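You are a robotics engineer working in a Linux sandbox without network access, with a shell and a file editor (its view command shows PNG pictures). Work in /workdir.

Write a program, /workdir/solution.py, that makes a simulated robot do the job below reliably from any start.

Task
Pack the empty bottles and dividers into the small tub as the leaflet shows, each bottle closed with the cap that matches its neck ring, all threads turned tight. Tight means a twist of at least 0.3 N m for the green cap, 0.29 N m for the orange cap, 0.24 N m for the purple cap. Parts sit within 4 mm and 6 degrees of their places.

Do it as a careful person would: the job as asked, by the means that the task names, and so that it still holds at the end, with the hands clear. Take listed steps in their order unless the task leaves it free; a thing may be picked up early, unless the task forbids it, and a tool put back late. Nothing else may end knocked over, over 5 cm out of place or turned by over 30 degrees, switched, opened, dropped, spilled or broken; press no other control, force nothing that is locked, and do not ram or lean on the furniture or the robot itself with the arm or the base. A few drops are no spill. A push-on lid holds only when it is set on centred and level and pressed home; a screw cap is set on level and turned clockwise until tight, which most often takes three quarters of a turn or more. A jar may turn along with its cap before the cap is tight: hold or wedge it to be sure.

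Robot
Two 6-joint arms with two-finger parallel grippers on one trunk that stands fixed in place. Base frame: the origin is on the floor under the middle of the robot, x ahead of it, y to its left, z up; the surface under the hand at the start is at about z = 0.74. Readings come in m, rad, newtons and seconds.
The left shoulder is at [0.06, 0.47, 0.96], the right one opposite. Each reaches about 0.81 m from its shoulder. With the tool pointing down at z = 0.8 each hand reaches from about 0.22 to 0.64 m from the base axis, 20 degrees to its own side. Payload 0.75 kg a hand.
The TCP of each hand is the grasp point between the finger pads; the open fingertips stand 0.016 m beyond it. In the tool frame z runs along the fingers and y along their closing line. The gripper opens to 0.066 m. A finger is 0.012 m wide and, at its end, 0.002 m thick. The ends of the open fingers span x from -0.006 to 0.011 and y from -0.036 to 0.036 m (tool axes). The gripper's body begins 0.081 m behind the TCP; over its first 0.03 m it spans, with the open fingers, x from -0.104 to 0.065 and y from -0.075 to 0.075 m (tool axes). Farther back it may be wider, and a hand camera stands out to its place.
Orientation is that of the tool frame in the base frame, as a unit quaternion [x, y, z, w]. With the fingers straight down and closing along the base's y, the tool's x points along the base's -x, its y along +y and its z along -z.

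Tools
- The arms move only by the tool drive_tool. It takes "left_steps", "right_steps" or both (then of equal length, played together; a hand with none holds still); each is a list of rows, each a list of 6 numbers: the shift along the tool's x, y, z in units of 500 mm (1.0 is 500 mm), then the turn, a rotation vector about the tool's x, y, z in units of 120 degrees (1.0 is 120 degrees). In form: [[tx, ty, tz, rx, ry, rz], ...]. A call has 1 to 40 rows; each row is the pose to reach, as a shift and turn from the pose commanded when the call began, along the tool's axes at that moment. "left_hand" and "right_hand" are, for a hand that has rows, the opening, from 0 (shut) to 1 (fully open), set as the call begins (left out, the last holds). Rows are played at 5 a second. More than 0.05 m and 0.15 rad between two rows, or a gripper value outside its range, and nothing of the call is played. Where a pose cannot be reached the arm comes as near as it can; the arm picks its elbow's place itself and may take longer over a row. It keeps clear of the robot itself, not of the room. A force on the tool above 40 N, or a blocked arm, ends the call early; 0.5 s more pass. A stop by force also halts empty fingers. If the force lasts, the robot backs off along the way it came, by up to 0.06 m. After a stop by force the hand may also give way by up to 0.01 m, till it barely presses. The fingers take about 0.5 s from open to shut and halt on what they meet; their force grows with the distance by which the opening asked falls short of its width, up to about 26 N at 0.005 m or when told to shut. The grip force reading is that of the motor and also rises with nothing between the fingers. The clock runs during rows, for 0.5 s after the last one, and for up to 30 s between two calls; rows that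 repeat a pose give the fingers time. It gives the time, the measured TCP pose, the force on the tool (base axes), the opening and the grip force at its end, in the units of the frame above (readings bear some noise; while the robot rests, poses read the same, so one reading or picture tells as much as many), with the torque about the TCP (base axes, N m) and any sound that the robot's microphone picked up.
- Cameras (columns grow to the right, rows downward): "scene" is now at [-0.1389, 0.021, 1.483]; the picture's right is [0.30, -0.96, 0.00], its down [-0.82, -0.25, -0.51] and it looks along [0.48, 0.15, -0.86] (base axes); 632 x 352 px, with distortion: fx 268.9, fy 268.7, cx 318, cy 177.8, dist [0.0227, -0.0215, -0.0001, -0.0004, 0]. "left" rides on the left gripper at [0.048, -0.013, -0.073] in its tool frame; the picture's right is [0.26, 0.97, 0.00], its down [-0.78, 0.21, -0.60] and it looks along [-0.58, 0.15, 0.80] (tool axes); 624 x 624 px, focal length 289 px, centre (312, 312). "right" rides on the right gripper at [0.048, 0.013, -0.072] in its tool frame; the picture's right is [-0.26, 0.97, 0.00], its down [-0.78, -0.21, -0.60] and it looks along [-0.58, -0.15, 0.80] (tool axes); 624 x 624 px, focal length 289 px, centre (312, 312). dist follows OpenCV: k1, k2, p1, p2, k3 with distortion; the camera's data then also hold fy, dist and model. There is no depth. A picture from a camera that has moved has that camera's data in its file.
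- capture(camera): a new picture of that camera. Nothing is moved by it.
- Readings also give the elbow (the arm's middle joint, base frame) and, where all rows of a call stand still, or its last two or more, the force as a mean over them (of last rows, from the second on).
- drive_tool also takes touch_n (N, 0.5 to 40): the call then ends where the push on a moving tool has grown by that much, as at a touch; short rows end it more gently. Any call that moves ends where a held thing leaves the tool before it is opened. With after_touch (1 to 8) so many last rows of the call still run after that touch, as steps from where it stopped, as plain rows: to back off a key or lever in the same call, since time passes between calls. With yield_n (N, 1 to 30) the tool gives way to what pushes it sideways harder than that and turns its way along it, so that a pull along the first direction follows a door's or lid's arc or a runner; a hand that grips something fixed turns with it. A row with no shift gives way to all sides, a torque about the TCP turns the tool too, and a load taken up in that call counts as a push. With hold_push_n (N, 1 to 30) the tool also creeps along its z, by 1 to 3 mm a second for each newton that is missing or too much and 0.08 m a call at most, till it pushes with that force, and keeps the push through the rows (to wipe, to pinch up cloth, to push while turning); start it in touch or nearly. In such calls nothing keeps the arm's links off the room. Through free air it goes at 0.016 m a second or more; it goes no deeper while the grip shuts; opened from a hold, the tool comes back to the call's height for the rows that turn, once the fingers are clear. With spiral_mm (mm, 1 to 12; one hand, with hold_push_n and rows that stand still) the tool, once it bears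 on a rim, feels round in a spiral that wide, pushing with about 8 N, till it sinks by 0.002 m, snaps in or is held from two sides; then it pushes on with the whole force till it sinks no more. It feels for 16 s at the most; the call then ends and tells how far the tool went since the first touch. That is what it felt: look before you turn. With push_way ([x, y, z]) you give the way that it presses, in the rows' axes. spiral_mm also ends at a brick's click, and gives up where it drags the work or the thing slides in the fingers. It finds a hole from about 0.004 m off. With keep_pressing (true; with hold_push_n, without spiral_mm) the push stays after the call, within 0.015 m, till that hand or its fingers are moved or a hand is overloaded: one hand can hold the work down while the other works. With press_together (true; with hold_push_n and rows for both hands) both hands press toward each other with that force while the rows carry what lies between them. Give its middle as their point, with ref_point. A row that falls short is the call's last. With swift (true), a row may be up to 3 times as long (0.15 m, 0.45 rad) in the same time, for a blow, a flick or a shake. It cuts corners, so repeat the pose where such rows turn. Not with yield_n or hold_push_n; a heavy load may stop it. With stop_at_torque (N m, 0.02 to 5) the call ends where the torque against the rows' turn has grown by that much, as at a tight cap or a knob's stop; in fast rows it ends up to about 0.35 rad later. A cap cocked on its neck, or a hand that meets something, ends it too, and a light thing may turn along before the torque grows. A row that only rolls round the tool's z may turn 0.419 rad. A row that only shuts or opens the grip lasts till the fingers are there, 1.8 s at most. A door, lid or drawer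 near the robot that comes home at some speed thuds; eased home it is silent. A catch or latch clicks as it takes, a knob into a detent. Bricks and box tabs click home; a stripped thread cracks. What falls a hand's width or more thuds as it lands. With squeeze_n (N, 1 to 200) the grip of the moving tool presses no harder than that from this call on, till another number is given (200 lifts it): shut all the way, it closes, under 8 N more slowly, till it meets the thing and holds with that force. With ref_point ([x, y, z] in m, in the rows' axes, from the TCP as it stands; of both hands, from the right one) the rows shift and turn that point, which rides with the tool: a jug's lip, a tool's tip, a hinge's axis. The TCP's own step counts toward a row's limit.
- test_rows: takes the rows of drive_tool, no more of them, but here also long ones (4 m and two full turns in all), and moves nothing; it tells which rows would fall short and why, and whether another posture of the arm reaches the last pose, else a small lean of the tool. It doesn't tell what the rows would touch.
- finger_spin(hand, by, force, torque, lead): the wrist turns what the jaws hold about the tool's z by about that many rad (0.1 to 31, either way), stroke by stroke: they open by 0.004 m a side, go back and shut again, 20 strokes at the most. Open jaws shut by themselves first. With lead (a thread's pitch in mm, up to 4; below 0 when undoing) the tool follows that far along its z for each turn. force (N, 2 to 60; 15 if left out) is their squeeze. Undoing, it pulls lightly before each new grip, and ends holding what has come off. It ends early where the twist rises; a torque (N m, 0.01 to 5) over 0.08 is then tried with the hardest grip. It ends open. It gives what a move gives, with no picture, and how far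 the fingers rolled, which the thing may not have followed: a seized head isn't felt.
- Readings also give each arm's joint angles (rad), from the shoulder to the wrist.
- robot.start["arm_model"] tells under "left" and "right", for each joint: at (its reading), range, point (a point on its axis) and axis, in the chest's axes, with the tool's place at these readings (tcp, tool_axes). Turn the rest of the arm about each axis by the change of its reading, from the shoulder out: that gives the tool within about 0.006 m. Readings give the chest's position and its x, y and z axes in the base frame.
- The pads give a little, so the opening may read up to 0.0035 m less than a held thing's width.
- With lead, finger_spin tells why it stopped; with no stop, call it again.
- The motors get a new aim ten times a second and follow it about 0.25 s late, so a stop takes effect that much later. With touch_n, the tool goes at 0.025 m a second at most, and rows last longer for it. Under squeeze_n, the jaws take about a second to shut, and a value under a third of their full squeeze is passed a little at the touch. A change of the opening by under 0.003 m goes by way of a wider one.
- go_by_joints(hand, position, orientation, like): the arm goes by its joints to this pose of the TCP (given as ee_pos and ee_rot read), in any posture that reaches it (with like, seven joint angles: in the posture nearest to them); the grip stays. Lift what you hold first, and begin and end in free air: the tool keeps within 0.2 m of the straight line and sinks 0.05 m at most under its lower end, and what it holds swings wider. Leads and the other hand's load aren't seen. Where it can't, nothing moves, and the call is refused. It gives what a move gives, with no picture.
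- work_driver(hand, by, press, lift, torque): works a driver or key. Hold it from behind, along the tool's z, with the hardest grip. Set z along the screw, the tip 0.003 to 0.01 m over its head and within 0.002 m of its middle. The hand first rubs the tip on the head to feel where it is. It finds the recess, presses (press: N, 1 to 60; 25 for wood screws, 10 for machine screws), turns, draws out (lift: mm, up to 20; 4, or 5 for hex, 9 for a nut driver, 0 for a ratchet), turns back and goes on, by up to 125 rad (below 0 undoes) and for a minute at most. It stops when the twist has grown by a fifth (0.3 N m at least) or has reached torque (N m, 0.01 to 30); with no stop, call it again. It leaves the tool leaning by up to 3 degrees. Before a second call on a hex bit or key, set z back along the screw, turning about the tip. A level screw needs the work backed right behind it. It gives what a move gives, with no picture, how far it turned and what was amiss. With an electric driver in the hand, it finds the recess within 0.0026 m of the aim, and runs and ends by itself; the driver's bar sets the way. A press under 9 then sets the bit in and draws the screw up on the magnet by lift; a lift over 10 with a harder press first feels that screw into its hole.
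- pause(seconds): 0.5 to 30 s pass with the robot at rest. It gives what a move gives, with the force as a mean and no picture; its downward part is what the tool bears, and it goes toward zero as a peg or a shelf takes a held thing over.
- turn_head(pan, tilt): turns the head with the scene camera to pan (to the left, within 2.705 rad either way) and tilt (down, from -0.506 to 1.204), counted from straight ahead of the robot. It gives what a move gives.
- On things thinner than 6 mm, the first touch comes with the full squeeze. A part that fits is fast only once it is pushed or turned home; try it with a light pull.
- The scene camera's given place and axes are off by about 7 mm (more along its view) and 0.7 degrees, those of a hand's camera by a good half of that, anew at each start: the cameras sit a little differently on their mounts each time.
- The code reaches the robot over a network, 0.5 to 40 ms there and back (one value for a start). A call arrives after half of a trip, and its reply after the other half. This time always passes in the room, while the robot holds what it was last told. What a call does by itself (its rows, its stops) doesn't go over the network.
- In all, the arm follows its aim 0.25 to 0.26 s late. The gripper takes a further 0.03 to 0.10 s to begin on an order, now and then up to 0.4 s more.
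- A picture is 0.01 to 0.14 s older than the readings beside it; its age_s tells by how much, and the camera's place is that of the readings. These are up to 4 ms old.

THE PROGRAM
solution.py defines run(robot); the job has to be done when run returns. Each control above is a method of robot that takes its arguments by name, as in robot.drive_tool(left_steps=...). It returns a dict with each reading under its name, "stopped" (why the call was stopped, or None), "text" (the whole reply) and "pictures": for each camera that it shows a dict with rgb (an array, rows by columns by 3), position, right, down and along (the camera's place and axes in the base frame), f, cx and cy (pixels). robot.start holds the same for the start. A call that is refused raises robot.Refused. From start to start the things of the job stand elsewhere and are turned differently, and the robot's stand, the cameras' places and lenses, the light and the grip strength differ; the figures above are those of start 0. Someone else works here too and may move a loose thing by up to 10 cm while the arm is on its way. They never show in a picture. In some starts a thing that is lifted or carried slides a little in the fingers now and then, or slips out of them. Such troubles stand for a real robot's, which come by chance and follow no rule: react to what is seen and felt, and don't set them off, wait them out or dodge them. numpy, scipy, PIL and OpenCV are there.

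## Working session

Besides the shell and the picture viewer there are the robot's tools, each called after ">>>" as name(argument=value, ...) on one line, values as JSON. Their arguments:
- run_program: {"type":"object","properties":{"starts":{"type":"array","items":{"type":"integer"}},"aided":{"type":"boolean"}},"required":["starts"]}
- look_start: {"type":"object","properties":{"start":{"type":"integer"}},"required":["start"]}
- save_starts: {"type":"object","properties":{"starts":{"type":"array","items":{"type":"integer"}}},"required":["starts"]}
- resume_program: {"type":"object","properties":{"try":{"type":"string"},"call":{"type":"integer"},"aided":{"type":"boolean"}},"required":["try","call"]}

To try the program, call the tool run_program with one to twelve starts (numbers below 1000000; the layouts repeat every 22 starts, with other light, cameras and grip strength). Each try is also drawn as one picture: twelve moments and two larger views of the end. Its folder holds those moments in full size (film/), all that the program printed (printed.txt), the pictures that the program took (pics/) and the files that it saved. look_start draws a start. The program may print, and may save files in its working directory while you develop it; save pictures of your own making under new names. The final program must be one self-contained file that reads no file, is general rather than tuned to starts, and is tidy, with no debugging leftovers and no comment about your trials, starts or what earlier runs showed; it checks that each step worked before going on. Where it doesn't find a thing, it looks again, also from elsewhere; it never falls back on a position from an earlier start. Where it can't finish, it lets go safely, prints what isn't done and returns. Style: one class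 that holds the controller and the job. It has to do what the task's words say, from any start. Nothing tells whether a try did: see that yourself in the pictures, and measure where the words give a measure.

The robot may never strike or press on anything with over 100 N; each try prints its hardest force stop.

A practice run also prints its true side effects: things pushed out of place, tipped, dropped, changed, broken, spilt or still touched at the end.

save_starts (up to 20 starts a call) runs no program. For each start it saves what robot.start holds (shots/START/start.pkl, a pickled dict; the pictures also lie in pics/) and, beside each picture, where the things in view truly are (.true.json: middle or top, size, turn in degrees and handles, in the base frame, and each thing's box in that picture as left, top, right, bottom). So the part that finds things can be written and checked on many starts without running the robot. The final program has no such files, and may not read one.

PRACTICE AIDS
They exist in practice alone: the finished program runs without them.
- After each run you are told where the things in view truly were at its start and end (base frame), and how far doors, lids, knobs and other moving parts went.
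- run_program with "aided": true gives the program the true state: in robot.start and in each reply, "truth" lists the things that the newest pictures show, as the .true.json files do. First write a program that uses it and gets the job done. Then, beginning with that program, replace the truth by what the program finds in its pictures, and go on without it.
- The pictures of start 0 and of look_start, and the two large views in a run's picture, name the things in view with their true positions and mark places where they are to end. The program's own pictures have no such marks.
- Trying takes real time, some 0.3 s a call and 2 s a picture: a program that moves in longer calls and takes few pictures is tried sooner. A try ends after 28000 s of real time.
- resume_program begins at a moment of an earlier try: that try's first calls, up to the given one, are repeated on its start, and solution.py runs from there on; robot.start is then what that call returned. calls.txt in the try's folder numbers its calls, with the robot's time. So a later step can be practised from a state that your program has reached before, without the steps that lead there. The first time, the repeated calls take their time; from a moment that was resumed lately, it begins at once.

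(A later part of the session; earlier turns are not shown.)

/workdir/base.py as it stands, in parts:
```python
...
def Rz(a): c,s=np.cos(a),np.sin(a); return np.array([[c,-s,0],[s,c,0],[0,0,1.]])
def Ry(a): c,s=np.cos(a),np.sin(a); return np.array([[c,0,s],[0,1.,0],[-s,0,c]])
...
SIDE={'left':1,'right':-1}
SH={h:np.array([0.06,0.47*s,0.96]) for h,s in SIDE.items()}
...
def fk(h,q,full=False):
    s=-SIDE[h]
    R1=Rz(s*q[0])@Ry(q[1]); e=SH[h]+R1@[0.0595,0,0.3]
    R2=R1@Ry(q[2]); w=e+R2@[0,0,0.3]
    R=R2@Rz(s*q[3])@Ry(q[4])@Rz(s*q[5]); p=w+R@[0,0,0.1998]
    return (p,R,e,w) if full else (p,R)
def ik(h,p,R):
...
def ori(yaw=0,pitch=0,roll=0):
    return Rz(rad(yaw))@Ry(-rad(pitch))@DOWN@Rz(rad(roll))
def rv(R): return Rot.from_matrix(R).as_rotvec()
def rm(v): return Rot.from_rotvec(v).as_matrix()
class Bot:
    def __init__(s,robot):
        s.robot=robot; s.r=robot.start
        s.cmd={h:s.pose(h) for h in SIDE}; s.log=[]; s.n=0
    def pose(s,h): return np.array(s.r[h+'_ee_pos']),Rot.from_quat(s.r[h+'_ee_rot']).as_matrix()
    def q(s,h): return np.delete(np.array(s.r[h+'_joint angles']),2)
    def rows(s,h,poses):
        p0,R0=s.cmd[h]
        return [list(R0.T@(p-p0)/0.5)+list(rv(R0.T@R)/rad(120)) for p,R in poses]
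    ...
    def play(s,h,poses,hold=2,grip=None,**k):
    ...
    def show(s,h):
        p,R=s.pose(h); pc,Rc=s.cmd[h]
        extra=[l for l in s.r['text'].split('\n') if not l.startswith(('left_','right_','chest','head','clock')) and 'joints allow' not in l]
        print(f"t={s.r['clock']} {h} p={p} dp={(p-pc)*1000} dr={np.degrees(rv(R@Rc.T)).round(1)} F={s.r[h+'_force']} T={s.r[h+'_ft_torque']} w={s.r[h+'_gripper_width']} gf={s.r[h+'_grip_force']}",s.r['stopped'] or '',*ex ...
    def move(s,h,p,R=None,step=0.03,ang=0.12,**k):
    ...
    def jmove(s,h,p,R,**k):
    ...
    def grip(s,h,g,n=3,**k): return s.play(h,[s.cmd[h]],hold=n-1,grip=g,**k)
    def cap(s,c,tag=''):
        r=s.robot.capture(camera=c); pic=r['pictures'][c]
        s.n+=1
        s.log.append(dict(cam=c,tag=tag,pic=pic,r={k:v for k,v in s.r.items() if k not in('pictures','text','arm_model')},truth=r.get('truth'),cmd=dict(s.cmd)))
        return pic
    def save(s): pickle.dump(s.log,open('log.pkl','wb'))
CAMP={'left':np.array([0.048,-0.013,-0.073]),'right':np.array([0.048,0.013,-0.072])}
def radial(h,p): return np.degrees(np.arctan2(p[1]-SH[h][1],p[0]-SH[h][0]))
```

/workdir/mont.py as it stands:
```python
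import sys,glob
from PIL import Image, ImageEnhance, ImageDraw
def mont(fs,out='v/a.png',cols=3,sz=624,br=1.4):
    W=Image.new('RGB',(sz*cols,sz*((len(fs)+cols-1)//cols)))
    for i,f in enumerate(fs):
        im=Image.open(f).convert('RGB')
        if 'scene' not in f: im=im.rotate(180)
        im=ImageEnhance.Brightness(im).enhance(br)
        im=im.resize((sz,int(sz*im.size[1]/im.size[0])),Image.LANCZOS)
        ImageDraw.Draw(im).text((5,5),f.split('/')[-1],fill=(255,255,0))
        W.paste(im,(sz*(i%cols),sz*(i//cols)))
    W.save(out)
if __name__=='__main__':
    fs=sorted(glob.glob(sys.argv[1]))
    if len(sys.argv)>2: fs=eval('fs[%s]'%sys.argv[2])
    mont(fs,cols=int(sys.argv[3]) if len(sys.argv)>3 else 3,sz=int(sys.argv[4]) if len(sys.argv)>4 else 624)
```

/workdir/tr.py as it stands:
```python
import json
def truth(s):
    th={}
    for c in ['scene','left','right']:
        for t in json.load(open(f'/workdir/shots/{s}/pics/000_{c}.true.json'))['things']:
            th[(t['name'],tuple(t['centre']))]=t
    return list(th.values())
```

```bash
cd /workdir; python3 - <<'E'
s=open('base.py').read()
s=s.replace("""        print(f"t={s.r['clock']}""","""        s.calls.append(dict(h=h,cmd=dict(s.cmd),r={k:v for k,v in s.r.items() if k not in('pictures','text','arm_model')}))
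        say(f"t={s.r['clock']}""")
s=s.replace("s.log=[]; s.n=0","s.log=[]; s.n=0; s.calls=[]")
s=s.replace("pickle.dump(s.log,open('log.pkl','wb'))","pickle.dump(s.log,open('log.pkl','wb')); pickle.dump(s.calls,open('calls.pkl','wb'))")
s=s.replace("class Bot:","def say(*a):\n    with open('out.txt','a') as f: print(*a,file=f)\nclass Bot:")
s=s.replace("dp={(p-pc)*1000}","dp={((p-pc)*1000).round(1)}")
open('base.py','w').write(s)
E
cp base.py solution.py; cat >> solution.py <<'E'
def run(robot):
    b=Bot(robot); rng=np.random.default_rng(1)
    T={t['name']:t for t in robot.start['truth']}
    tub=np.array(T['small tub']['centre'])
    for h in('left','right'):
        o='right' if h=='left' else 'left'; s=SIDE[h]
        b.jmove(o,[0.25,-0.55*s,1.05],ori(-20*s))
        n=0
        while n<26:
            tgt=np.array([rng.uniform(0.35,0.6),tub[1]+s*rng.uniform(-0.08,0.3),0.77])
            y=radial(h,tgt)+rng.uniform(-25,25); pi=rng.uniform(-25,35) if n<20 else rng.uniform(50,80)
            ro=rng.uniform(-60,60) if n%3 and n<20 else rng.choice([-1,1])*rng.uniform(110,170)
            R=ori(y,pi,ro); al=R@[-0.58,0.15*s,0.8]
            p=tgt-al*rng.uniform(0.2,0.36)-R@CAMP[h]
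            Q=ik(h,p,R)
            if not Q or p[2]<0.93 or p[0]>0.6 or p[0]<0.2 or s*p[1]<-0.1 or Q[0][4]<0.3 or Q[0][2]<0.35 or abs(Q[0][3])>1.3: continue
            if (p+R@[-0.104,0,-0.1])[2]<0.89: continue
            q0=b.q(h); q1=Q[0]
            if min(fk(h,q0+(q1-q0)*t)[0][2] for t in np.linspace(0,1,10))<0.9: continue
            b.jmove(h,p,R,hold=3); b.cap(h); n+=1
        b.jmove(h,[0.3,0.3*s,1.05],ori(-30*s))
    for g in(0.6,0.3,0):
        for h in SIDE: b.grip(h,g,5); b.cap(h,'grip')
    b.grip('left',1)
    b.jmove('right',[0.35,-0.12,1.02],ori(50,60));
    b.jmove('left',[0.45,0.12,1.08],ori(-40,0)); b.cap('right','hand')
    b.jmove('left',[0.45,0.12,1.08],ori(-40,0,90)); b.cap('right','hand')
    b.jmove('left',[0.45,0.12,1.08],ori(-40,0,-90)); b.cap('right','hand')
    b.cap('scene'); b.save()
E
```

```text
(no output)
```

>>> run_program(starts=[0,9], aided=true)

```text
start 0: the program crashed; ended at 236 s after 122 calls; force stops 0; side effects: none; picture: runs/007_start0/film.png
truly, at the start (base frame, m): small tub middle [0.526, 0.101, 0.785], turned 82.0 degrees; long divider middle [0.393, 0.102, 0.796], turned -103.0 degrees; short divider middle [0.323, 0.117, 0.796], turned -103.0 degrees; short divider middle [0.358, 0.11, 0.796], turned -103.0 degrees; small lime bottle middle [0.494, 0.287, 0.767], turned 95.0 degrees; small lime bottle middle [0.571, -0.322, 0.767], turned 89.0 degrees; small peach bottle middle [0.483, -0.188, 0.767], turned -92.0 degrees; small peach bottle middle [0.53, 0.51, 0.767], turned -90.0 degrees; small cherry bottle middle [0.533, 0.383, 0.767], turned 90.0 degrees; small cherry bottle middle [0.522, -0.071, 0.767], turned 90.0 degrees; green cap middle [0.326, -0.209, 0.747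], turned -88.0 degrees; green cap middle [0.363, 0.238, 0.747], turned -87.0 degrees; orange cap middle [0.303, 0.454, 0.747], turned -90.0 degrees; orange cap middle [0.306, -0.049, 0.747], turned -93.0 degrees; purple cap middle [0.358, -0.283, 0.747], turned -91.0 degrees; purple cap middle [0.329, 0.388, 0.747], turned -91.0 degrees
truly, at the end (base frame, m): small tub middle [0.526, 0.101, 0.785], turned 82.0 degrees; long divider middle [0.393, 0.102, 0.796], turned -103.0 degrees; short divider middle [0.323, 0.117, 0.796], turned -103.0 degrees; short divider middle [0.358, 0.11, 0.796], turned -103.0 degrees; small lime bottle middle [0.494, 0.287, 0.767], turned 95.0 degrees; small lime bottle middle [0.571, -0.322, 0.767], turned 89.0 degrees; small peach bottle middle [0.483, -0.188, 0.767], turned -92.0 degrees; small peach bottle middle [0.53, 0.51, 0.767], turned -90.0 degrees; small cherry bottle middle [0.533, 0.383, 0.767], turned 90.0 degrees; small cherry bottle middle [0.522, -0.071, 0.767], turned 90.0 degrees; green cap middle [0.326, -0.209, 0.747], turned -88.0 degrees; green cap middle [0.363, 0.238, 0.747], turned -87.0 degrees; orange cap middle [0.303, 0.454, 0.747], turned -90.0 degrees; orange cap middle [0.306, -0.049, 0.747], turned -93.0 degrees; purple cap middle [0.358, -0.283, 0.747], turned -91.0 degrees; purple cap middle [0.329, 0.388, 0.747], turned -91.0 degrees
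Traceback (most recent call last):
  File "solution.py", line 117, in run
    b.jmove('left',[0.45,0.12,1.08],ori(-40,0)); b.cap('right','hand')
    ~~~~~~~^^^^^^^^^^^^^^^^^^^^^^^^^^^^^^^^^^^^
  File "solution.py", line 76, in jmove
    q1=min(ik(h,p,R),key=lambda q:np.abs(q-q0).sum())
ValueError: min() iterable argument is empty

start 9: the program crashed; ended at 239 s after 122 calls; force stops 0; side effects: none; picture: runs/007_start9/film.png
truly, at the start (base frame, m): small tub middle [0.574, 0.025, 0.785], turned 9.0 degrees; long divider middle [0.373, 0.09, 0.796], turned -88.0 degrees; short divider middle [0.301, 0.087, 0.796], turned -88.0 degrees; short divider middle [0.337, 0.088, 0.796], turned -88.0 degrees; small lime bottle middle [0.507, 0.222, 0.767], turned 91.0 degrees; small lime bottle middle [0.521, -0.353, 0.767], turned 90.0 degrees; small peach bottle middle [0.592, -0.265, 0.767], turned -88.0 degrees; small peach bottle middle [0.541, 0.432, 0.767], turned -92.0 degrees; small cherry bottle middle [0.534, 0.326, 0.767], turned 91.0 degrees; small cherry bottle middle [0.557, -0.119, 0.767], turned 97.0 degrees; green cap middle [0.304, -0.26, 0.747], turned -92.0 degrees; green cap middle [0.311, 0.206, 0.747], turned -86.0 degrees; orange cap middle [0.368, 0.363, 0.747], turned -86.0 degrees; orange cap middle [0.295, -0.118, 0.747], turned -95.0 degrees; purple cap middle [0.366, -0.343, 0.747], turned -90.0 degrees; purple cap middle [0.314, 0.316, 0.747], turned -84.0 degrees
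truly, at the end (base frame, m): small tub middle [0.574, 0.025, 0.785], turned 9.0 degrees; long divider middle [0.373, 0.09, 0.796], turned -88.0 degrees; short divider middle [0.301, 0.087, 0.796], turned -88.0 degrees; short divider middle [0.337, 0.088, 0.796], turned -88.0 degrees; small lime bottle middle [0.507, 0.222, 0.767], turned 91.0 degrees; small lime bottle middle [0.521, -0.353, 0.767], turned 90.0 degrees; small peach bottle middle [0.541, 0.432, 0.767], turned -92.0 degrees; small cherry bottle middle [0.534, 0.326, 0.767], turned 91.0 degrees; small cherry bottle middle [0.557, -0.119, 0.767], turned 97.0 degrees; green cap middle [0.304, -0.26, 0.747], turned -92.0 degrees; green cap middle [0.311, 0.206, 0.747], turned -86.0 degrees; orange cap middle [0.368, 0.363, 0.747], turned -86.0 degrees; orange cap middle [0.295, -0.118, 0.747], turned -95.0 degrees; purple cap middle [0.366, -0.343, 0.747], turned -90.0 degrees; purple cap middle [0.314, 0.316, 0.747], turned -84.0 degrees; slotted block middle [0.337, 0.088, 0.752], turned -88.0 degrees
Traceback (most recent call last):
  File "solution.py", line 117, in run
    b.jmove('left',[0.45,0.12,1.08],ori(-40,0)); b.cap('right','hand')
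    ~~~~~~~^^^^^^^^^^^^^^^^^^^^^^^^^^^^^^^^^^^^
  File "solution.py", line 76, in jmove
    q1=min(ik(h,p,R),key=lambda q:np.abs(q-q0).sum())
ValueError: min() iterable argument is empty
```

```bash
cd /workdir; cat > sfm.py <<'E'
import sys,glob,json,itertools
from base import *
from tr import truth
from scipy.optimize import least_squares
from scipy.sparse import lil_matrix
run,start=sys.argv[1],int(sys.argv[2])
fs=[f for f in sorted(glob.glob(run+'/pics/*.png')) if 'scene' not in f][2:54]
I=[cv2.imread(f) for f in fs]; J=[json.load(open(f[:-4]+'.json')) for f in fs]; Hn=['left' if 'left' in f else 'right' for f in fs]
FM={}
for h in SIDE:
    m=np.zeros((624,624),np.uint8)
    for P in ([(0,0),(90,0),(135,30),(215,330),(198,355),(0,260)],[(624,0),(570,30),(390,370),(395,408),(624,395)]):
        P=np.array(P); P=624-P
        if h=='right': P[:,0]=624-P[:,0]
        cv2.fillPoly(m,[P.astype(np.int32)],1)
    FM[h]=cv2.dilate(m,np.ones((45,45)))
sift=cv2.SIFT_create(1500,contrastThreshold=0.015)
K=[sift.detectAndCompute(cv2.createCLAHE(2,(4,4)).apply(cv2.cvtColor(i,cv2.COLOR_BGR2GRAY)),1-FM[h]) for i,h in zip(I,Hn)]
U=[np.array([k.pt for k in kk[0]])+0.25 for kk in K]
Rs=[np.array([j['right'],j['down'],j['along']]).T for j in J]; Rs=[Rot.from_matrix(R).as_matrix() for R in Rs]; Cs=[np.array(j['position']) for j in J]
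f=J[0]['f']; FF=[j['f'] for j in J]; print(set(FF))
def ray(i,u): d=np.c_[(u-312)/FF[i],np.ones(len(u))]@Rs[i].T; return d/np.linalg.norm(d,axis=1,keepdims=True)
par={}
def find(a):
    while par.setdefault(a,a)!=a: a=par[a]
    return a
bf=cv2.BFMatcher()
for i,j in itertools.combinations(range(len(fs)),2):
    m=[a for a,b in bf.knnMatch(K[i][1],K[j][1],k=2) if a.distance<0.72*b.distance]
    if len(m)<15: continue
    a=np.array([x.queryIdx for x in m]); b=np.array([x.trainIdx for x in m])
    E,ok=cv2.findEssentialMat((U[i][a]-312)/FF[i],(U[j][b]-312)/FF[j],np.eye(3),cv2.RANSAC,0.999,1.0/f)
    if ok is None or ok.sum()<15: continue
    for x,y in zip(a[ok[:,0]>0],b[ok[:,0]>0]): par[find((i,x))]=find((j,y))
tr={}
for k in list(par): tr.setdefault(find(k),[]).append(k)
P=[];obs=[]
def tri(t):
    A=np.zeros((3,3));b=np.zeros(3)
    for i,x in t:
        d=ray(i,U[i][x][None])[0]; M=np.eye(3)-np.outer(d,d); A+=M;b+=M@Cs[i]
    return np.linalg.solve(A+1e-9*np.eye(3),b),np.linalg.eigvalsh(A)[0]
for t in tr.values():
    if len(t)<4 or len({i for i,_ in t})<len(t): continue
    X,e=tri(t)
    if e<0.03 or not(0.2<X[0]<1.3 and 0.68<X[2]<1.2): continue
    if max(np.arccos(np.clip(ray(i,U[i][x][None])[0]@((X-Cs[i])/np.linalg.norm(X-Cs[i])),-1,1)) for i,x in t)>0.15: continue
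    obs+=[(i,len(P),*U[i][x]) for i,x in t]; P.append(X)
P=np.array(P); obs=np.array(obs); print(len(P),len(obs))
caps=[t for t in truth(start) if 'cap' in t['name']]
an=np.linspace(0,2*np.pi,32,endpoint=False); CY=np.vstack([np.c_[0.0153*np.cos(an),0.0153*np.sin(an),np.full(32,z)] for z in(0.74,0.7545)])
def cen(R,c,f,t):
    X=(CY+[*t['centre'][:2],0]-c)@R
    if X[:,2].min()<0.02: return None
    u=(X[:,:2]/X[:,2:]*f+312); hl=cv2.convexHull(u.astype(np.float32),returnPoints=False)[:,0]; u=u[hl]; v=np.roll(u,-1,0); cr=u[:,0]*v[:,1]-u[:,1]*v[:,0]
    return ((u+v)*cr[:,None]).sum(0)/3/cr.sum(),abs(cr.sum())/2
A=[]
for i in range(len(fs)):
    hsv=cv2.cvtColor(cv2.GaussianBlur(I[i],(3,3),0),cv2.COLOR_BGR2HSV)
    for t in caps:
        lo,hi={'g':(28,48),'o':(3,20),'p':(125,160)}[t['name'][0]]
        m=((hsv[...,0]>=lo)&(hsv[...,0]<=hi)&(hsv[...,1]>70)).astype(np.uint8)
        m=cv2.morphologyEx(m,cv2.MORPH_OPEN,np.ones((3,3)))
        n,lab,st,ce=cv2.connectedComponentsWithStats(m); r=cen(Rs[i],Cs[i],FF[i],t)
        if r is None: continue
        for k in range(1,n):
            if np.linalg.norm(ce[k]-r[0])<55 and 0.75<st[k,4]/r[1]<1.3 and not FM[Hn[i]][lab==k].any() and st[k,:2].min()>0 and (st[k,:2]+st[k,2:4]).max()<624: A.append((i,t,ce[k]+0.5))
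print('anchors',len(A))
n=len(fs); oi=obs[:,0].astype(int); op=obs[:,1].astype(int); R0=np.array(Rs); C0=np.array(Cs); FF=np.array(FF)
def res(x):
    d=x[:6*n].reshape(n,6); R=Rot.from_rotvec(d[:,:3]).as_matrix()@R0; C=C0+d[:,3:]; X=x[6*n:].reshape(-1,3)
    Y=np.einsum('nij,ni->nj',R[oi],X[op]-C[oi]); r=Y[:,:2]/Y[:,2:]*FF[oi,None]+312-obs[:,2:]
    return np.r_[r.ravel(),np.ravel([1.5*(cen(R[i],C[i],FF[i],t)[0]-u) for i,t,u in A]),(d/[0.5,0.5,0.5,0.1,0.1,0.1]).ravel()]
x=np.r_[np.zeros(6*n),P.ravel()]; m=len(res(x)); S=lil_matrix((m,len(x)),dtype=int)
for k in range(len(obs)): S[2*k:2*k+2,6*oi[k]:6*oi[k]+6]=1; S[2*k:2*k+2,6*n+3*op[k]:6*n+3*op[k]+3]=1
for k,(i,_,_) in enumerate(A): S[2*len(obs)+2*k:2*len(obs)+2*k+2,6*i:6*i+6]=1
for k in range(6*n): S[m-6*n+k,k]=1
from scipy.optimize._numdiff import approx_derivative,group_columns
import scipy.sparse as sp, scipy.sparse.linalg as sl
S=S.tocsr(); g=group_columns(S)
for it,sc in enumerate([20,10,5,3,2,1.5,1,1,1,1,0.7,0.7,0.7,0.7,0.7,0.7]):
    r=res(x); Jm=approx_derivative(res,x,sparsity=(S,g),abs_step=1e-6,method='2-point'); w=1/(1+(r/sc)**2)
    H=(Jm.T@sp.diags(w)@Jm).tocsc(); x=x-sl.spsolve(H+sp.eye(len(x))*100,Jm.T@(w*r))
r=res(x); print('med',np.median(abs(r[:2*len(obs)])),'anch',np.median(abs(r[2*len(obs):m-6*n]))/1.5)
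d=x[:6*n].reshape(n,6); out=[]
for i in range(n):
    good=((oi==i)&(np.abs(r[:2*len(obs)]).reshape(-1,2).max(1)<1.5)).sum()
    out.append(dict(f=fs[i],h=Hn[i],R0=R0[i],c0=C0[i],R=rm(d[i,:3])@R0[i],c=C0[i]+d[i,3:],n=good,na=sum(a[0]==i for a in A),foc=FF[i]))
pickle.dump((out,x[6*n:].reshape(-1,3)),open(f'sfm{start}.pkl','wb'))
E
time python3 sfm.py runs/007_start0 0; python3 sfm.py runs/007_start9 9
cat >> base.py <<'E'
def _cam(h):
    s=SIDE[h]
    return Rot.from_matrix(np.array([[0.2588*s,0.9659,0],[-0.776,0.208*s,-0.595],[-0.575,0.154*s,0.803]]).T).as_matrix()
CAMR={h:_cam(h) for h in SIDE}
E
cat > e1.py <<'E'
from base import *
import sys
out,P=pickle.load(open(f'sfm{sys.argv[1]}.pkl','rb'))
for o in out:
    h=o['h']; Rt0=o['R0']@CAMR[h].T; p0=o['c0']-Rt0@CAMP[h]; Rt=o['R']@CAMR[h].T; p=o['c']-Rt@CAMP[h]
    q=ik(h,p0,Rt0)
    if o['n']<25 or not q: continue
    q=q[0]; qt=ik(h,p,Rt); 
    print(h[0],o['n'],o['na'],'q',q.round(1),'dR',np.degrees(rv(Rt@Rt0.T)).round(1),'dp',((p-p0)*1000).round(0),'dq',np.degrees(qt[0]-q).round(1) if qt else '')
E
python3 e1.py 0
```

```text
{289.2}
540 3779
anchors 68
med 0.15480294836524422 anch 0.13610975899911182
{289.2}
478 3322
anchors 76
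med 0.16274566223330567 anch 0.13826100867260038
l 43 1 q [ 0.3 -0.1  2.   0.1  0.7  2.1] dR [-0.3 -1.1 -0.3] dp [ 4.  4. -1.] dq [-1.   0.1  0.6  1.2 -1.6 -2.2]
l 27 2 q [ 0.3  0.8  0.7 -0.1  1.9 -1.3] dR [-1.1 -1.6 -0.6] dp [-7. -4. -5.] dq [ 0.5 -3.8  7.7  0.6 -5.7  0.3]
l 57 0 q [ 0.2  0.5  1.3  0.1  1.1 -2.4] dR [-0.6 -1.5 -0.6] dp [-5. -0. -4.] dq [-0.1 -1.8  4.1  0.9 -3.8 -1.3]
l 55 1 q [0.6 0.5 1.2 0.1 1.5 1.1] dR [-0.8 -1.2 -0.5] dp [ 3. -3. -5.] dq [ 0.1  0.1  0.7 -0.  -2.2 -0.5]
l 65 2 q [ 1.   0.6  1.1 -0.   1.4  0.8] dR [-1.4 -0.7 -0.4] dp [ 1. -9. -2.] dq [ 0.4  0.7 -0.7  0.1 -1.5 -0.1]
l 42 1 q [ 0.5  0.3  1.5  0.   1.6 -0.9] dR [-1.3 -1.7 -0.3] dp [-5. -7. -7.] dq [ 1.  -1.4  3.   0.5 -3.8  0.3]
l 109 2 q [0.8 0.7 0.9 0.  1.8 0.7] dR [-1.3 -0.9 -0.5] dp [ 0. -6. -6.] dq [ 0.4 -0.1  1.   0.2 -2.5 -0.3]
l 32 2 q [ 0.1  0.   2.   0.1  0.7 -2.9] dR [-0.3 -1.4 -0.5] dp [-3.  2. -5.] dq [-0.4 -0.7  2.3  1.3 -2.9 -2. ]
l 26 2 q [ 0.2  0.4  1.5 -0.1  1.6 -1.3] dR [-1.  -1.7 -0.6] dp [-7. -4. -6.] dq [ 0.6 -2.   3.9  0.6 -3.8  0.3]
l 137 1 q [ 0.9  0.7  0.9 -0.   1.7  0.9] dR [-1.3 -0.8 -0.6] dp [ 1. -6. -4.] dq [ 0.3  0.1  0.5  0.2 -2.1 -0.3]
l 52 0 q [0.5 0.4 1.2 0.2 1.2 2.3] dR [-0.6 -0.9 -0.3] dp [ 3.  3. -2.] dq [-0.5 -0.5  1.4  0.6 -1.9 -1.3]
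l 74 1 q [0.8 0.2 1.6 0.1 1.5 1. ] dR [-1.2 -0.9 -0.4] dp [ 2. -6. -5.] dq [ 0.3  0.2  0.5  0.1 -2.2 -0.3]
l 114 1 q [ 1.1  0.2  1.6 -0.   1.4  1.2] dR [-1.3 -0.5 -0.5] dp [ 2. -7. -3.] dq [ 0.1  0.5 -0.2  0.2 -1.7 -0.3]
l 37 0 q [0.4 0.4 1.3 0.1 1.2 2.1] dR [-0.7 -0.6 -0.4] dp [ 5.  4. -2.] dq [-0.8  0.1  0.3  0.8 -1.2 -1.5]
l 57 2 q [ 1.   0.3  1.6 -0.1  1.1  0.6] dR [-1.4 -0.9 -0.5] dp [ 0. -9. -2.] dq [ 0.6  0.5 -0.1 -0.1 -2.   0.2]
l 71 1 q [ 0.6  0.1  1.8 -0.1  1.4  0.2] dR [-1.  -1.3 -0.6] dp [ 1. -6. -7.] dq [ 0.8  0.2  0.9  0.2 -2.7  0.3]
l 90 1 q [ 0.7 -0.2  2.1 -0.   1.3  0.4] dR [-1.2 -1.2 -0.5] dp [ 1. -7. -6.] dq [ 0.9  0.3  0.7  0.1 -2.7  0.4]
l 105 2 q [-0.4 -0.2  2.3  1.2  0.9  1.6] dR [ 1.1 -0.6  0.5] dp [ 0.  6. -7.] dq [-0.6  0.6  0.9  1.3 -1.3 -3. ]
l 117 3 q [-0.1 -0.2  2.3  1.2  0.6  1.7] dR [ 0.9 -0.8  0.5] dp [-0.  6. -7.] dq [-0.7  0.4  1.2  2.6 -1.1 -4. ]
l 91 3 q [ 0.1 -1.4  2.9  0.7  0.6  1.9] dR [ 0.3 -1.2  0.6] dp [ 4.  5. -1.] dq [-12.4   0.4   0.7  12.9   6.9 -16.2]
l 91 1 q [ 0.8  0.1  1.8 -0.2  0.3  2.8] dR [-0.9 -0.8 -0.6] dp [2. 1. 0.] dq [-0.7 -0.1  0.7  2.4 -1.9 -2.8]
l 38 0 q [0.9 0.1 1.9 0.2 0.  2.6] dR [-0.9 -0.9  0. ] dp [4. 1. 2.] dq [  -0.5    0.1    0.3  111.    -0.5 -111.4]
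l 96 1 q [ 0.9  0.2  1.9 -1.1  0.6 -2.4] dR [0.6 0.2 0.7] dp [ 1. 10. -2.] dq [-0.8 -0.6  1.2 -0.1  0.  -0.1]
r 48 2 q [0.9 0.1 1.9 0.1 0.6 2.2] dR [ 0.6  1.1 -2. ] dp [-4.  2.  7.] dq [ 0.7 -0.6 -0.8 -1.   1.4  3.9]
r 101 2 q [ 1.1  0.7  0.7 -0.   1.8  0.3] dR [-0.7 -1.6 -3. ] dp [-2. -2.  8.] dq [ 0.6 -0.5 -0.5 -1.3  1.1  3.5]
r 152 1 q [ 0.7  0.7  0.7  0.   1.7 -0.2] dR [-0.9 -1.3 -3.1] dp [-3. -3.  6.] dq [ 0.5 -1.6  1.7 -1.5 -0.5  3.4]
r 50 0 q [0.9 0.5 1.4 0.  0.7 1.9] dR [ 0.3  0.9 -2.2] dp [-5.  3.  6.] dq [ 0.9 -0.4 -0.7 -1.4  1.3  4.2]
r 74 2 q [ 1.   0.6  0.9  0.   1.8 -0.3] dR [-0.7 -1.8 -3. ] dp [-0. -3.  7.] dq [ 0.4 -0.9  0.3 -1.4  0.3  3.4]
r 90 2 q [ 0.9  0.6  1.   0.1  1.8 -0. ] dR [-1.3 -1.8 -2.8] dp [-1. -3.  7.] dq [ 0.5 -0.9  0.2 -1.4  0.5  3.4]
r 37 3 q [1.  0.8 0.6 0.1 1.3 2.7] dR [ 0.3  0.8 -2.7] dp [-0.  4.  8.] dq [ 0.4  2.5 -6.3 -0.7  3.8  3.6]
r 109 2 q [ 0.7  0.6  1.   0.   1.8 -0.3] dR [-1.6 -1.9 -2.8] dp [-1. -2.  6.] dq [ 0.5 -1.2  0.7 -1.6 -0.   3.5]
r 62 2 q [ 1.   0.4  1.4 -0.1  0.8  2.7] dR [ 0.6  0.8 -2.2] dp [-2.  5.  8.] dq [ 0.7  0.2 -1.9 -0.8  1.8  3.4]
r 86 0 q [1.1 0.3 1.5 0.  1.4 0.8] dR [-0.8 -1.2 -2.9] dp [-4. -0.  5.] dq [ 1.1 -0.6 -0.1 -1.4  0.8  4.2]
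r 102 1 q [ 0.6  0.2  1.7 -0.   1.1 -0.7] dR [-0.3 -1.1 -2.8] dp [-3. -5.  6.] dq [ 0.2 -1.6  1.2 -1.5 -0.3  3.6]
r 86 1 q [ 0.8  0.5  1.3  0.1  1.2 -0.4] dR [-0.6 -1.1 -2.9] dp [-2. -5.  5.] dq [ 0.4 -1.6  1.7 -1.6 -0.7  3.7]
r 87 2 q [ 0.9  0.1  1.9  0.   1.  -0.2] dR [-0.5 -0.9 -2.7] dp [-2. -5.  5.] dq [ 0.5 -1.5  0.9 -1.6  0.3  3.9]
r 60 0 q [0.9 0.4 1.5 0.2 0.8 1.6] dR [-0.2  0.9 -2.5] dp [-5.  2.  6.] dq [ 1.  -0.3 -0.9 -1.5  1.4  4.5]
r 116 2 q [ 0.7 -0.2  2.2 -0.   1.1 -0.2] dR [-0.6 -1.2 -2.8] dp [-4. -4.  5.] dq [ 1.  -1.8  0.8 -1.8  0.7  4.5]
r 142 0 q [ 0.9  0.5  1.5 -1.1  0.4 -1.1] dR [ 1.9  0.4 -1.3] dp [-3. -3.  8.] dq [ 0.1 -1.3  1.  -0.7  0.2  2.8]
r 117 2 q [ 1.3  0.5  1.5 -1.1  0.6 -2.4] dR [ 1.6  1.2 -1.2] dp [-5.  1.  8.] dq [ 0.6 -0.6 -0.7  1.3  1.   0.9]
r 90 2 q [ 0.9  0.2  2.  -1.2  0.5 -2.1] dR [ 1.8  0.3 -1.3] dp [-4.  2.  8.] dq [ 0.7 -0.9 -0.3  1.5  0.9  0.8]
r 107 1 q [0.9 0.6 1.2 0.6 0.5 1.3] dR [-0.1  1.9 -1.6] dp [-7. -0.  6.] dq [ 0.7 -1.1  0.4 -2.5  0.6  5.2]
r 127 1 q [ 0.7  0.4  1.5 -0.7  0.4 -1.8] dR [ 1.8  0.3 -1.4] dp [-3. -2.  8.] dq [ 0.1 -1.2  0.5  0.2  0.4  2. ]
real	1m44.209s
user	2m4.943s
sys	0m1.385s
```

```bash
cd /workdir; cat > e2.py <<'E'
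from base import *
for h in SIDE:
    A=[];B=[];F=[]
    for s in range(24):
        st=pickle.load(open(f'shots/{s}/start.pkl','rb')); p=st['pictures'][h]
        R=Rot.from_quat(st[h+'_ee_rot']).as_matrix()
        A.append(R.T@(p['position']-st[h+'_ee_pos'])); B.append(R.T@np.array([p['right'],p['down'],p['along']]).T); F.append(p['f'])
    print(h,np.mean(A,0),np.std(A,0),np.mean(B,0).T.round(4).tolist(),np.std(B,0).max(),sorted(set(F)))
print([(round(pickle.load(open(f'shots/{s}/start.pkl','rb'))['pictures']['scene']['f'])) for s in range(24)])
E
python3 e2.py
cat > e3.py <<'E'
from base import *
import sys
from scipy.optimize import least_squares
def axes(h,q):
    s=-SIDE[h]; R=Rz(s*q[0]); a=[np.array([0,0,s]),R[:,1],R[:,1]]; R1=R@Ry(q[1]); e=SH[h]+R1@[0.0595,0,0.3]; R2=R1@Ry(q[2]); w=e+R2@[0,0,0.3]
    R3=R2@Rz(s*q[3]); R4=R3@Ry(q[4]); a+=[s*R2[:,2],R3[:,1],s*R4[:,2]]
    return np.array(a),np.array([SH[h],SH[h],e,w,w,w])
def grav(h,q):
    a,o=axes(h,q); p,R,e,w=fk(h,q,True)
    M=[(1,0.8,SH[h]+0.7*(e-SH[h])),(2,0.32,e+0.35*(w-e)),(3,0.41,e+0.83*(w-e)),(4,0.11,w+0.047*R[:,2]),(5,0.6,w+0.11*R[:,2]-0.012*R[:,0])]
    return np.array([sum(a[j]@np.cross(c-o[j],[0,0,-9.81*m]) for k,m,c in M if k>=j) for j in range(6)])
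if __name__=='__main__':
 for st in (0,9):
  out,P=pickle.load(open(f'sfm{st}.pkl','rb'))
  for h in SIDE:
    D=[]
    for o in out:
        if o['h']!=h or o['n']<25: continue
        Rt0=o['R0']@CAMR[h].T; p0=o['c0']-Rt0@CAMP[h]; q=ik(h,p0,Rt0)
        if q: D.append((q[0],grav(h,q[0]),o['R'],o['c']))
    for mode in(0,1):
        def res(x):
            o=[]
            for q,g,R,c in D:
                p,Rt=fk(h,q+x[:6]+mode*np.r_[0,x[12:16],0]*g)
                o+=[*(np.degrees(rv(R@(Rt@rm(x[6:9])@CAMR[h]).T))*3),*((c-p-Rt@(CAMP[h]+x[9:12]))*1000)]
            return np.r_[o,x[6:9]/0.007,x[9:12]/0.005,x[12:]/0.05]
        r=least_squares(res,np.zeros(16),x_scale=0.01); e=r.fun[:6*len(D)].reshape(-1,6)
        print(st,h,len(D),'off',np.degrees(r.x[:6]).round(1),'cam',np.degrees(r.x[6:9]).round(1),(r.x[9:12]*1000).round(1),'flex',np.degrees(r.x[12:]).round(2),'rms deg',(e[:,:3].std(0)/3).round(2),'mm',e[:,3:].std(0).round(1))
E
python3 e3.py
```

```text
left [ 0.0482 -0.0128 -0.0723] [0.0006 0.0002 0.0008] [[0.2563, 0.9666, -0.0001], [-0.7758, 0.2056, -0.5965], [-0.5766, 0.1529, 0.8026]] 0.0011957778375314598 [289.2]
right [ 0.0483  0.0128 -0.0726] [0.0004 0.0004 0.0002] [[-0.2562, 0.9666, 0.0002], [-0.7758, -0.2055, -0.5966], [-0.5766, -0.153, 0.8025]] 0.0012278591543987561 [289.2]
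[269, 253, 247, 245, 252, 244, 265, 290, 248, 265, 292, 278, 262, 270, 252, 283, 248, 245, 269, 268, 266, 253, 245, 284]
0 left 23 off [ 0.1 -0.9  1.1  0.4 -1.4 -0.5] cam [-0.1 -0.3  0. ] [-3.8 -5.1  5.6] flex [0. 0. 0. 0.] rms deg [0.26 0.21 0.42] mm [1.1 1.3 1.3]
0 left 23 off [ 0.1 -1.6  2.4  0.4 -1.4 -0.5] cam [-0.1 -0.3  0. ] [-4.1 -5.1  6.1] flex [ 0.09 -0.38  0.88  0.62] rms deg [0.31 0.24 0.38] mm [1.1 1.3 0.8]
0 right 20 off [ 0.4 -0.1  0.  -1.  -0.1  3.4] cam [ 0.3 -0.1  0. ] [ 5.   1.1 -5.4] flex [0. 0. 0. 0.] rms deg [0.18 0.14 0.16] mm [0.8 0.7 0.6]
0 right 20 off [ 0.4  0.   0.8 -1.  -0.1  3.4] cam [ 0.3 -0.1  0. ] [ 5.   1.1 -5.7] flex [-0.01 -0.22  0.33  0.07] rms deg [0.19 0.16 0.14] mm [0.7 0.7 0.5]
9 left 22 off [ 0.5  0.2 -0.2 -1.3  0.2 -2.3] cam [-0.2  0.  -0. ] [ 2.1 -0.   2.4] flex [0. 0. 0. 0.] rms deg [0.08 0.18 0.1 ] mm [0.8 0.6 0.6]
9 left 22 off [ 0.5  0.2 -0.6 -1.3  0.2 -2.3] cam [-0.2  0.  -0. ] [ 2.1 -0.1  2.4] flex [ 0.    0.09  0.13 -0.  ] rms deg [0.07 0.18 0.1 ] mm [0.8 0.6 0.6]
9 right 16 off [-0.4  0.6 -0.8  0.2  1.2  2. ] cam [-0.1  0.4 -0. ] [2.4 2.4 1.2] flex [0. 0. 0. 0.] rms deg [0.09 0.41 0.32] mm [0.6 1.  0.9]
9 right 16 off [-0.4  1.   0.9  0.2  1.3  2. ] cam [-0.1  0.2 -0. ] [2.2 2.4 0.7] flex [-0.04 -0.5  -0.   -1.12] rms deg [0.13 0.32 0.29] mm [0.7 1.1 0.7]
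```

```bash
cd /workdir
cp base.py solution.py; cat >> solution.py <<'E'
def run(robot):
    b=Bot(robot); rng=np.random.default_rng(1); L=[]
    for h in('left','right'):
        s=SIDE[h]
        for p,R in[([0.48,0.25*s,0.95],ori(-25*s)),([0.35,0.45*s,0.92],ori(0,0,40)),([0.55,0.2*s,1.0],ori(-30*s,70))]:
            b.jmove(h,p,R); q0=ik(h,p,R)[0]; q=q0.copy()
            for k in range(24):
                q1=q0+rng.uniform(-1,1,6)*0.04 if k%3==0 else q+rng.uniform(-1,1,6)*(0.015 if k%3==1 else 0.005)
                n=[1,2,4,8][k%4]
                b.play(h,[fk(h,q+(q1-q)*(i+1)/n) for i in range(n)] if n>1 and 1 else [fk(h,(q+q1)/2),fk(h,q1)],hold=1); q=q1
                L.append((h,q.copy(),b.q(h),b.r[h+'_force'],b.r[h+'_ft_torque'],b.r['clock'],b.pose(h)))
            for k in range(3):
                b.r=robot.pause(seconds=2); L.append((h,q.copy(),b.q(h),b.r[h+'_force'],b.r[h+'_ft_torque'],b.r['clock'],b.pose(h)))
        b.jmove(h,[0.25,0.55*s,1.05],ori(20*s))
    pickle.dump(L,open('fr.pkl','wb'))
    b.jmove('left',[0.38,0.2,1.05],ori(-40,0))
    b.jmove('right',[0.3,0.0,1.0],ori(65,55));b.cap('right','hand')
    b.jmove('left',[0.38,0.2,1.05],ori(-40,0,70)); b.cap('right','hand')
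    b.jmove('left',[0.38,0.2,1.05],ori(-40,0,160)); b.cap('right','hand')
    b.jmove('left',[0.38,0.2,1.05],ori(-40,0,-20)); b.cap('right','hand')
    b.grip('left',0); b.cap('right','hand')
    b.cap('scene'); b.save()
E
```

```text
(no output)
```

>>> run_program(starts=[0], aided=true)

```text
start 0: the program crashed; ended at 242 s after 143 calls; force stops 0; side effects: none; picture: runs/008_start0/film.png
truly, at the start (base frame, m): small tub middle [0.526, 0.101, 0.785], turned 82.0 degrees; long divider middle [0.393, 0.102, 0.796], turned -103.0 degrees; short divider middle [0.323, 0.117, 0.796], turned -103.0 degrees; short divider middle [0.358, 0.11, 0.796], turned -103.0 degrees; small lime bottle middle [0.494, 0.287, 0.767], turned 95.0 degrees; small lime bottle middle [0.571, -0.322, 0.767], turned 89.0 degrees; small peach bottle middle [0.483, -0.188, 0.767], turned -92.0 degrees; small peach bottle middle [0.53, 0.51, 0.767], turned -90.0 degrees; small cherry bottle middle [0.533, 0.383, 0.767], turned 90.0 degrees; small cherry bottle middle [0.522, -0.071, 0.767], turned 90.0 degrees; green cap middle [0.326, -0.209, 0.747], turned -88.0 degrees; green cap middle [0.363, 0.238, 0.747], turned -87.0 degrees; orange cap middle [0.303, 0.454, 0.747], turned -90.0 degrees; orange cap middle [0.306, -0.049, 0.747], turned -93.0 degrees; purple cap middle [0.358, -0.283, 0.747], turned -91.0 degrees; purple cap middle [0.329, 0.388, 0.747], turned -91.0 degrees
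truly, at the end (base frame, m): small tub middle [0.526, 0.101, 0.785], turned 82.0 degrees; long divider middle [0.393, 0.102, 0.796], turned -103.0 degrees; short divider middle [0.323, 0.117, 0.796], turned -103.0 degrees; short divider middle [0.358, 0.11, 0.796], turned -103.0 degrees; small lime bottle middle [0.494, 0.287, 0.767], turned 95.0 degrees; small lime bottle middle [0.571, -0.322, 0.767], turned 89.0 degrees; small peach bottle middle [0.483, -0.188, 0.767], turned -92.0 degrees; small peach bottle middle [0.53, 0.51, 0.767], turned -90.0 degrees; small cherry bottle middle [0.533, 0.383, 0.767], turned 90.0 degrees; small cherry bottle middle [0.522, -0.071, 0.767], turned 90.0 degrees; green cap middle [0.326, -0.209, 0.747], turned -88.0 degrees; green cap middle [0.363, 0.238, 0.747], turned -87.0 degrees; orange cap middle [0.303, 0.454, 0.747], turned -90.0 degrees; orange cap middle [0.306, -0.049, 0.747], turned -93.0 degrees; purple cap middle [0.358, -0.283, 0.747], turned -91.0 degrees; purple cap middle [0.329, 0.388, 0.747], turned -91.0 degrees
Traceback (most recent call last):
  File "solution.py", line 105, in run
    b.play(h,[fk(h,q+(q1-q)*(i+1)/n) for i in range(n)] if n>1 and 1 else [fk(h,(q+q1)/2),fk(h,q1)],hold=1); q=q1
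    ~~~~~~^^^^^^^^^^^^^^^^^^^^^^^^^^^^^^^^^^^^^^^^^^^^^^^^^^^^^^^^^^^^^^^^^^^^^^^^^^^^^^^^^^^^^^^^^^^^^^^^^
  File "solution.py", line 60, in play
    s.r=s.robot.drive_tool(**a,**k)
        ~~~~~~~~~~~~~~~~~~^^^^^^^^^
Refused: row 1 steps farther than a row can; nothing moved
```

```bash
cd /workdir; python3 - <<'E'
s=open('solution.py').read()
s=s.replace("n=[1,2,4,8][k%4]","n=[3,3,5,8][k%4] if k%3==0 else [2,2,4,6][k%4]")
s=s.replace("def run(robot):\n    b=Bot(robot);","def run(robot):\n    b=Bot(robot)\n    try: main(robot,b)\n    finally: b.save()\ndef main(robot,b):\n   ")
s=s.replace("    pickle.dump(L,open('fr.pkl','wb'))","        pickle.dump(L,open('fr.pkl','wb'))")
open('solution.py','w').write(s)
E
python3 -c "
from base import *
for a in [('left',[0.38,0.2,1.05],ori(-40,0)),('right',[0.3,0.0,1.0],ori(65,55)),('left',[0.38,0.2,1.05],ori(-40,0,160))]: print(ik(*a))"
```

```text
[array([ 0.7009,  0.2031,  1.3411, -0.    ,  1.5974,  0.0027])]
[array([ 1.0826,  0.1256,  1.9142,  0.2907,  0.1487, -0.3175]), array([ 1.0826,  0.1256,  1.9142, -2.8509, -0.1487,  2.8241])]
[array([ 0.7009,  0.2031,  1.3411, -0.    ,  1.5974, -2.7898])]
```

>>> run_program(starts=[0], aided=true)

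```text
start 0: the program crashed; ended at 240 s after 143 calls; force stops 0; side effects: none; picture: runs/009_start0/film.png
truly, at the start (base frame, m): small tub middle [0.526, 0.101, 0.785], turned 82.0 degrees; long divider middle [0.393, 0.102, 0.796], turned -103.0 degrees; short divider middle [0.323, 0.117, 0.796], turned -103.0 degrees; short divider middle [0.358, 0.11, 0.796], turned -103.0 degrees; small lime bottle middle [0.494, 0.287, 0.767], turned 95.0 degrees; small lime bottle middle [0.571, -0.322, 0.767], turned 89.0 degrees; small peach bottle middle [0.483, -0.188, 0.767], turned -92.0 degrees; small peach bottle middle [0.53, 0.51, 0.767], turned -90.0 degrees; small cherry bottle middle [0.533, 0.383, 0.767], turned 90.0 degrees; small cherry bottle middle [0.522, -0.071, 0.767], turned 90.0 degrees; green cap middle [0.326, -0.209, 0.747], turned -88.0 degrees; green cap middle [0.363, 0.238, 0.747], turned -87.0 degrees; orange cap middle [0.303, 0.454, 0.747], turned -90.0 degrees; orange cap middle [0.306, -0.049, 0.747], turned -93.0 degrees; purple cap middle [0.358, -0.283, 0.747], turned -91.0 degrees; purple cap middle [0.329, 0.388, 0.747], turned -91.0 degrees
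truly, at the end (base frame, m): small tub middle [0.526, 0.101, 0.785], turned 82.0 degrees; long divider middle [0.393, 0.102, 0.796], turned -103.0 degrees; short divider middle [0.323, 0.117, 0.796], turned -103.0 degrees; short divider middle [0.358, 0.11, 0.796], turned -103.0 degrees; small lime bottle middle [0.494, 0.287, 0.767], turned 95.0 degrees; small lime bottle middle [0.571, -0.322, 0.767], turned 89.0 degrees; small peach bottle middle [0.483, -0.188, 0.767], turned -92.0 degrees; small peach bottle middle [0.53, 0.51, 0.767], turned -90.0 degrees; small cherry bottle middle [0.533, 0.383, 0.767], turned 90.0 degrees; small cherry bottle middle [0.522, -0.071, 0.767], turned 90.0 degrees; green cap middle [0.326, -0.209, 0.747], turned -88.0 degrees; green cap middle [0.363, 0.238, 0.747], turned -87.0 degrees; orange cap middle [0.303, 0.454, 0.747], turned -90.0 degrees; orange cap middle [0.306, -0.049, 0.747], turned -93.0 degrees; purple cap middle [0.358, -0.283, 0.747], turned -91.0 degrees; purple cap middle [0.329, 0.388, 0.747], turned -91.0 degrees
Traceback (most recent call last):
  File "solution.py", line 98, in run
    try: main(robot,b)
         ~~~~^^^^^^^^^
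  File "solution.py", line 109, in main
    b.play(h,[fk(h,q+(q1-q)*(i+1)/n) for i in range(n)] if n>1 and 1 else [fk(h,(q+q1)/2),fk(h,q1)],hold=1); q=q1
    ~~~~~~^^^^^^^^^^^^^^^^^^^^^^^^^^^^^^^^^^^^^^^^^^^^^^^^^^^^^^^^^^^^^^^^^^^^^^^^^^^^^^^^^^^^^^^^^^^^^^^^^
  File "solution.py", line 60, in play
    s.r=s.robot.drive_tool(**a,**k)
        ~~~~~~~~~~~~~~~~~~^^^^^^^^^
Refused: row 1 steps farther than a row can; nothing moved
```

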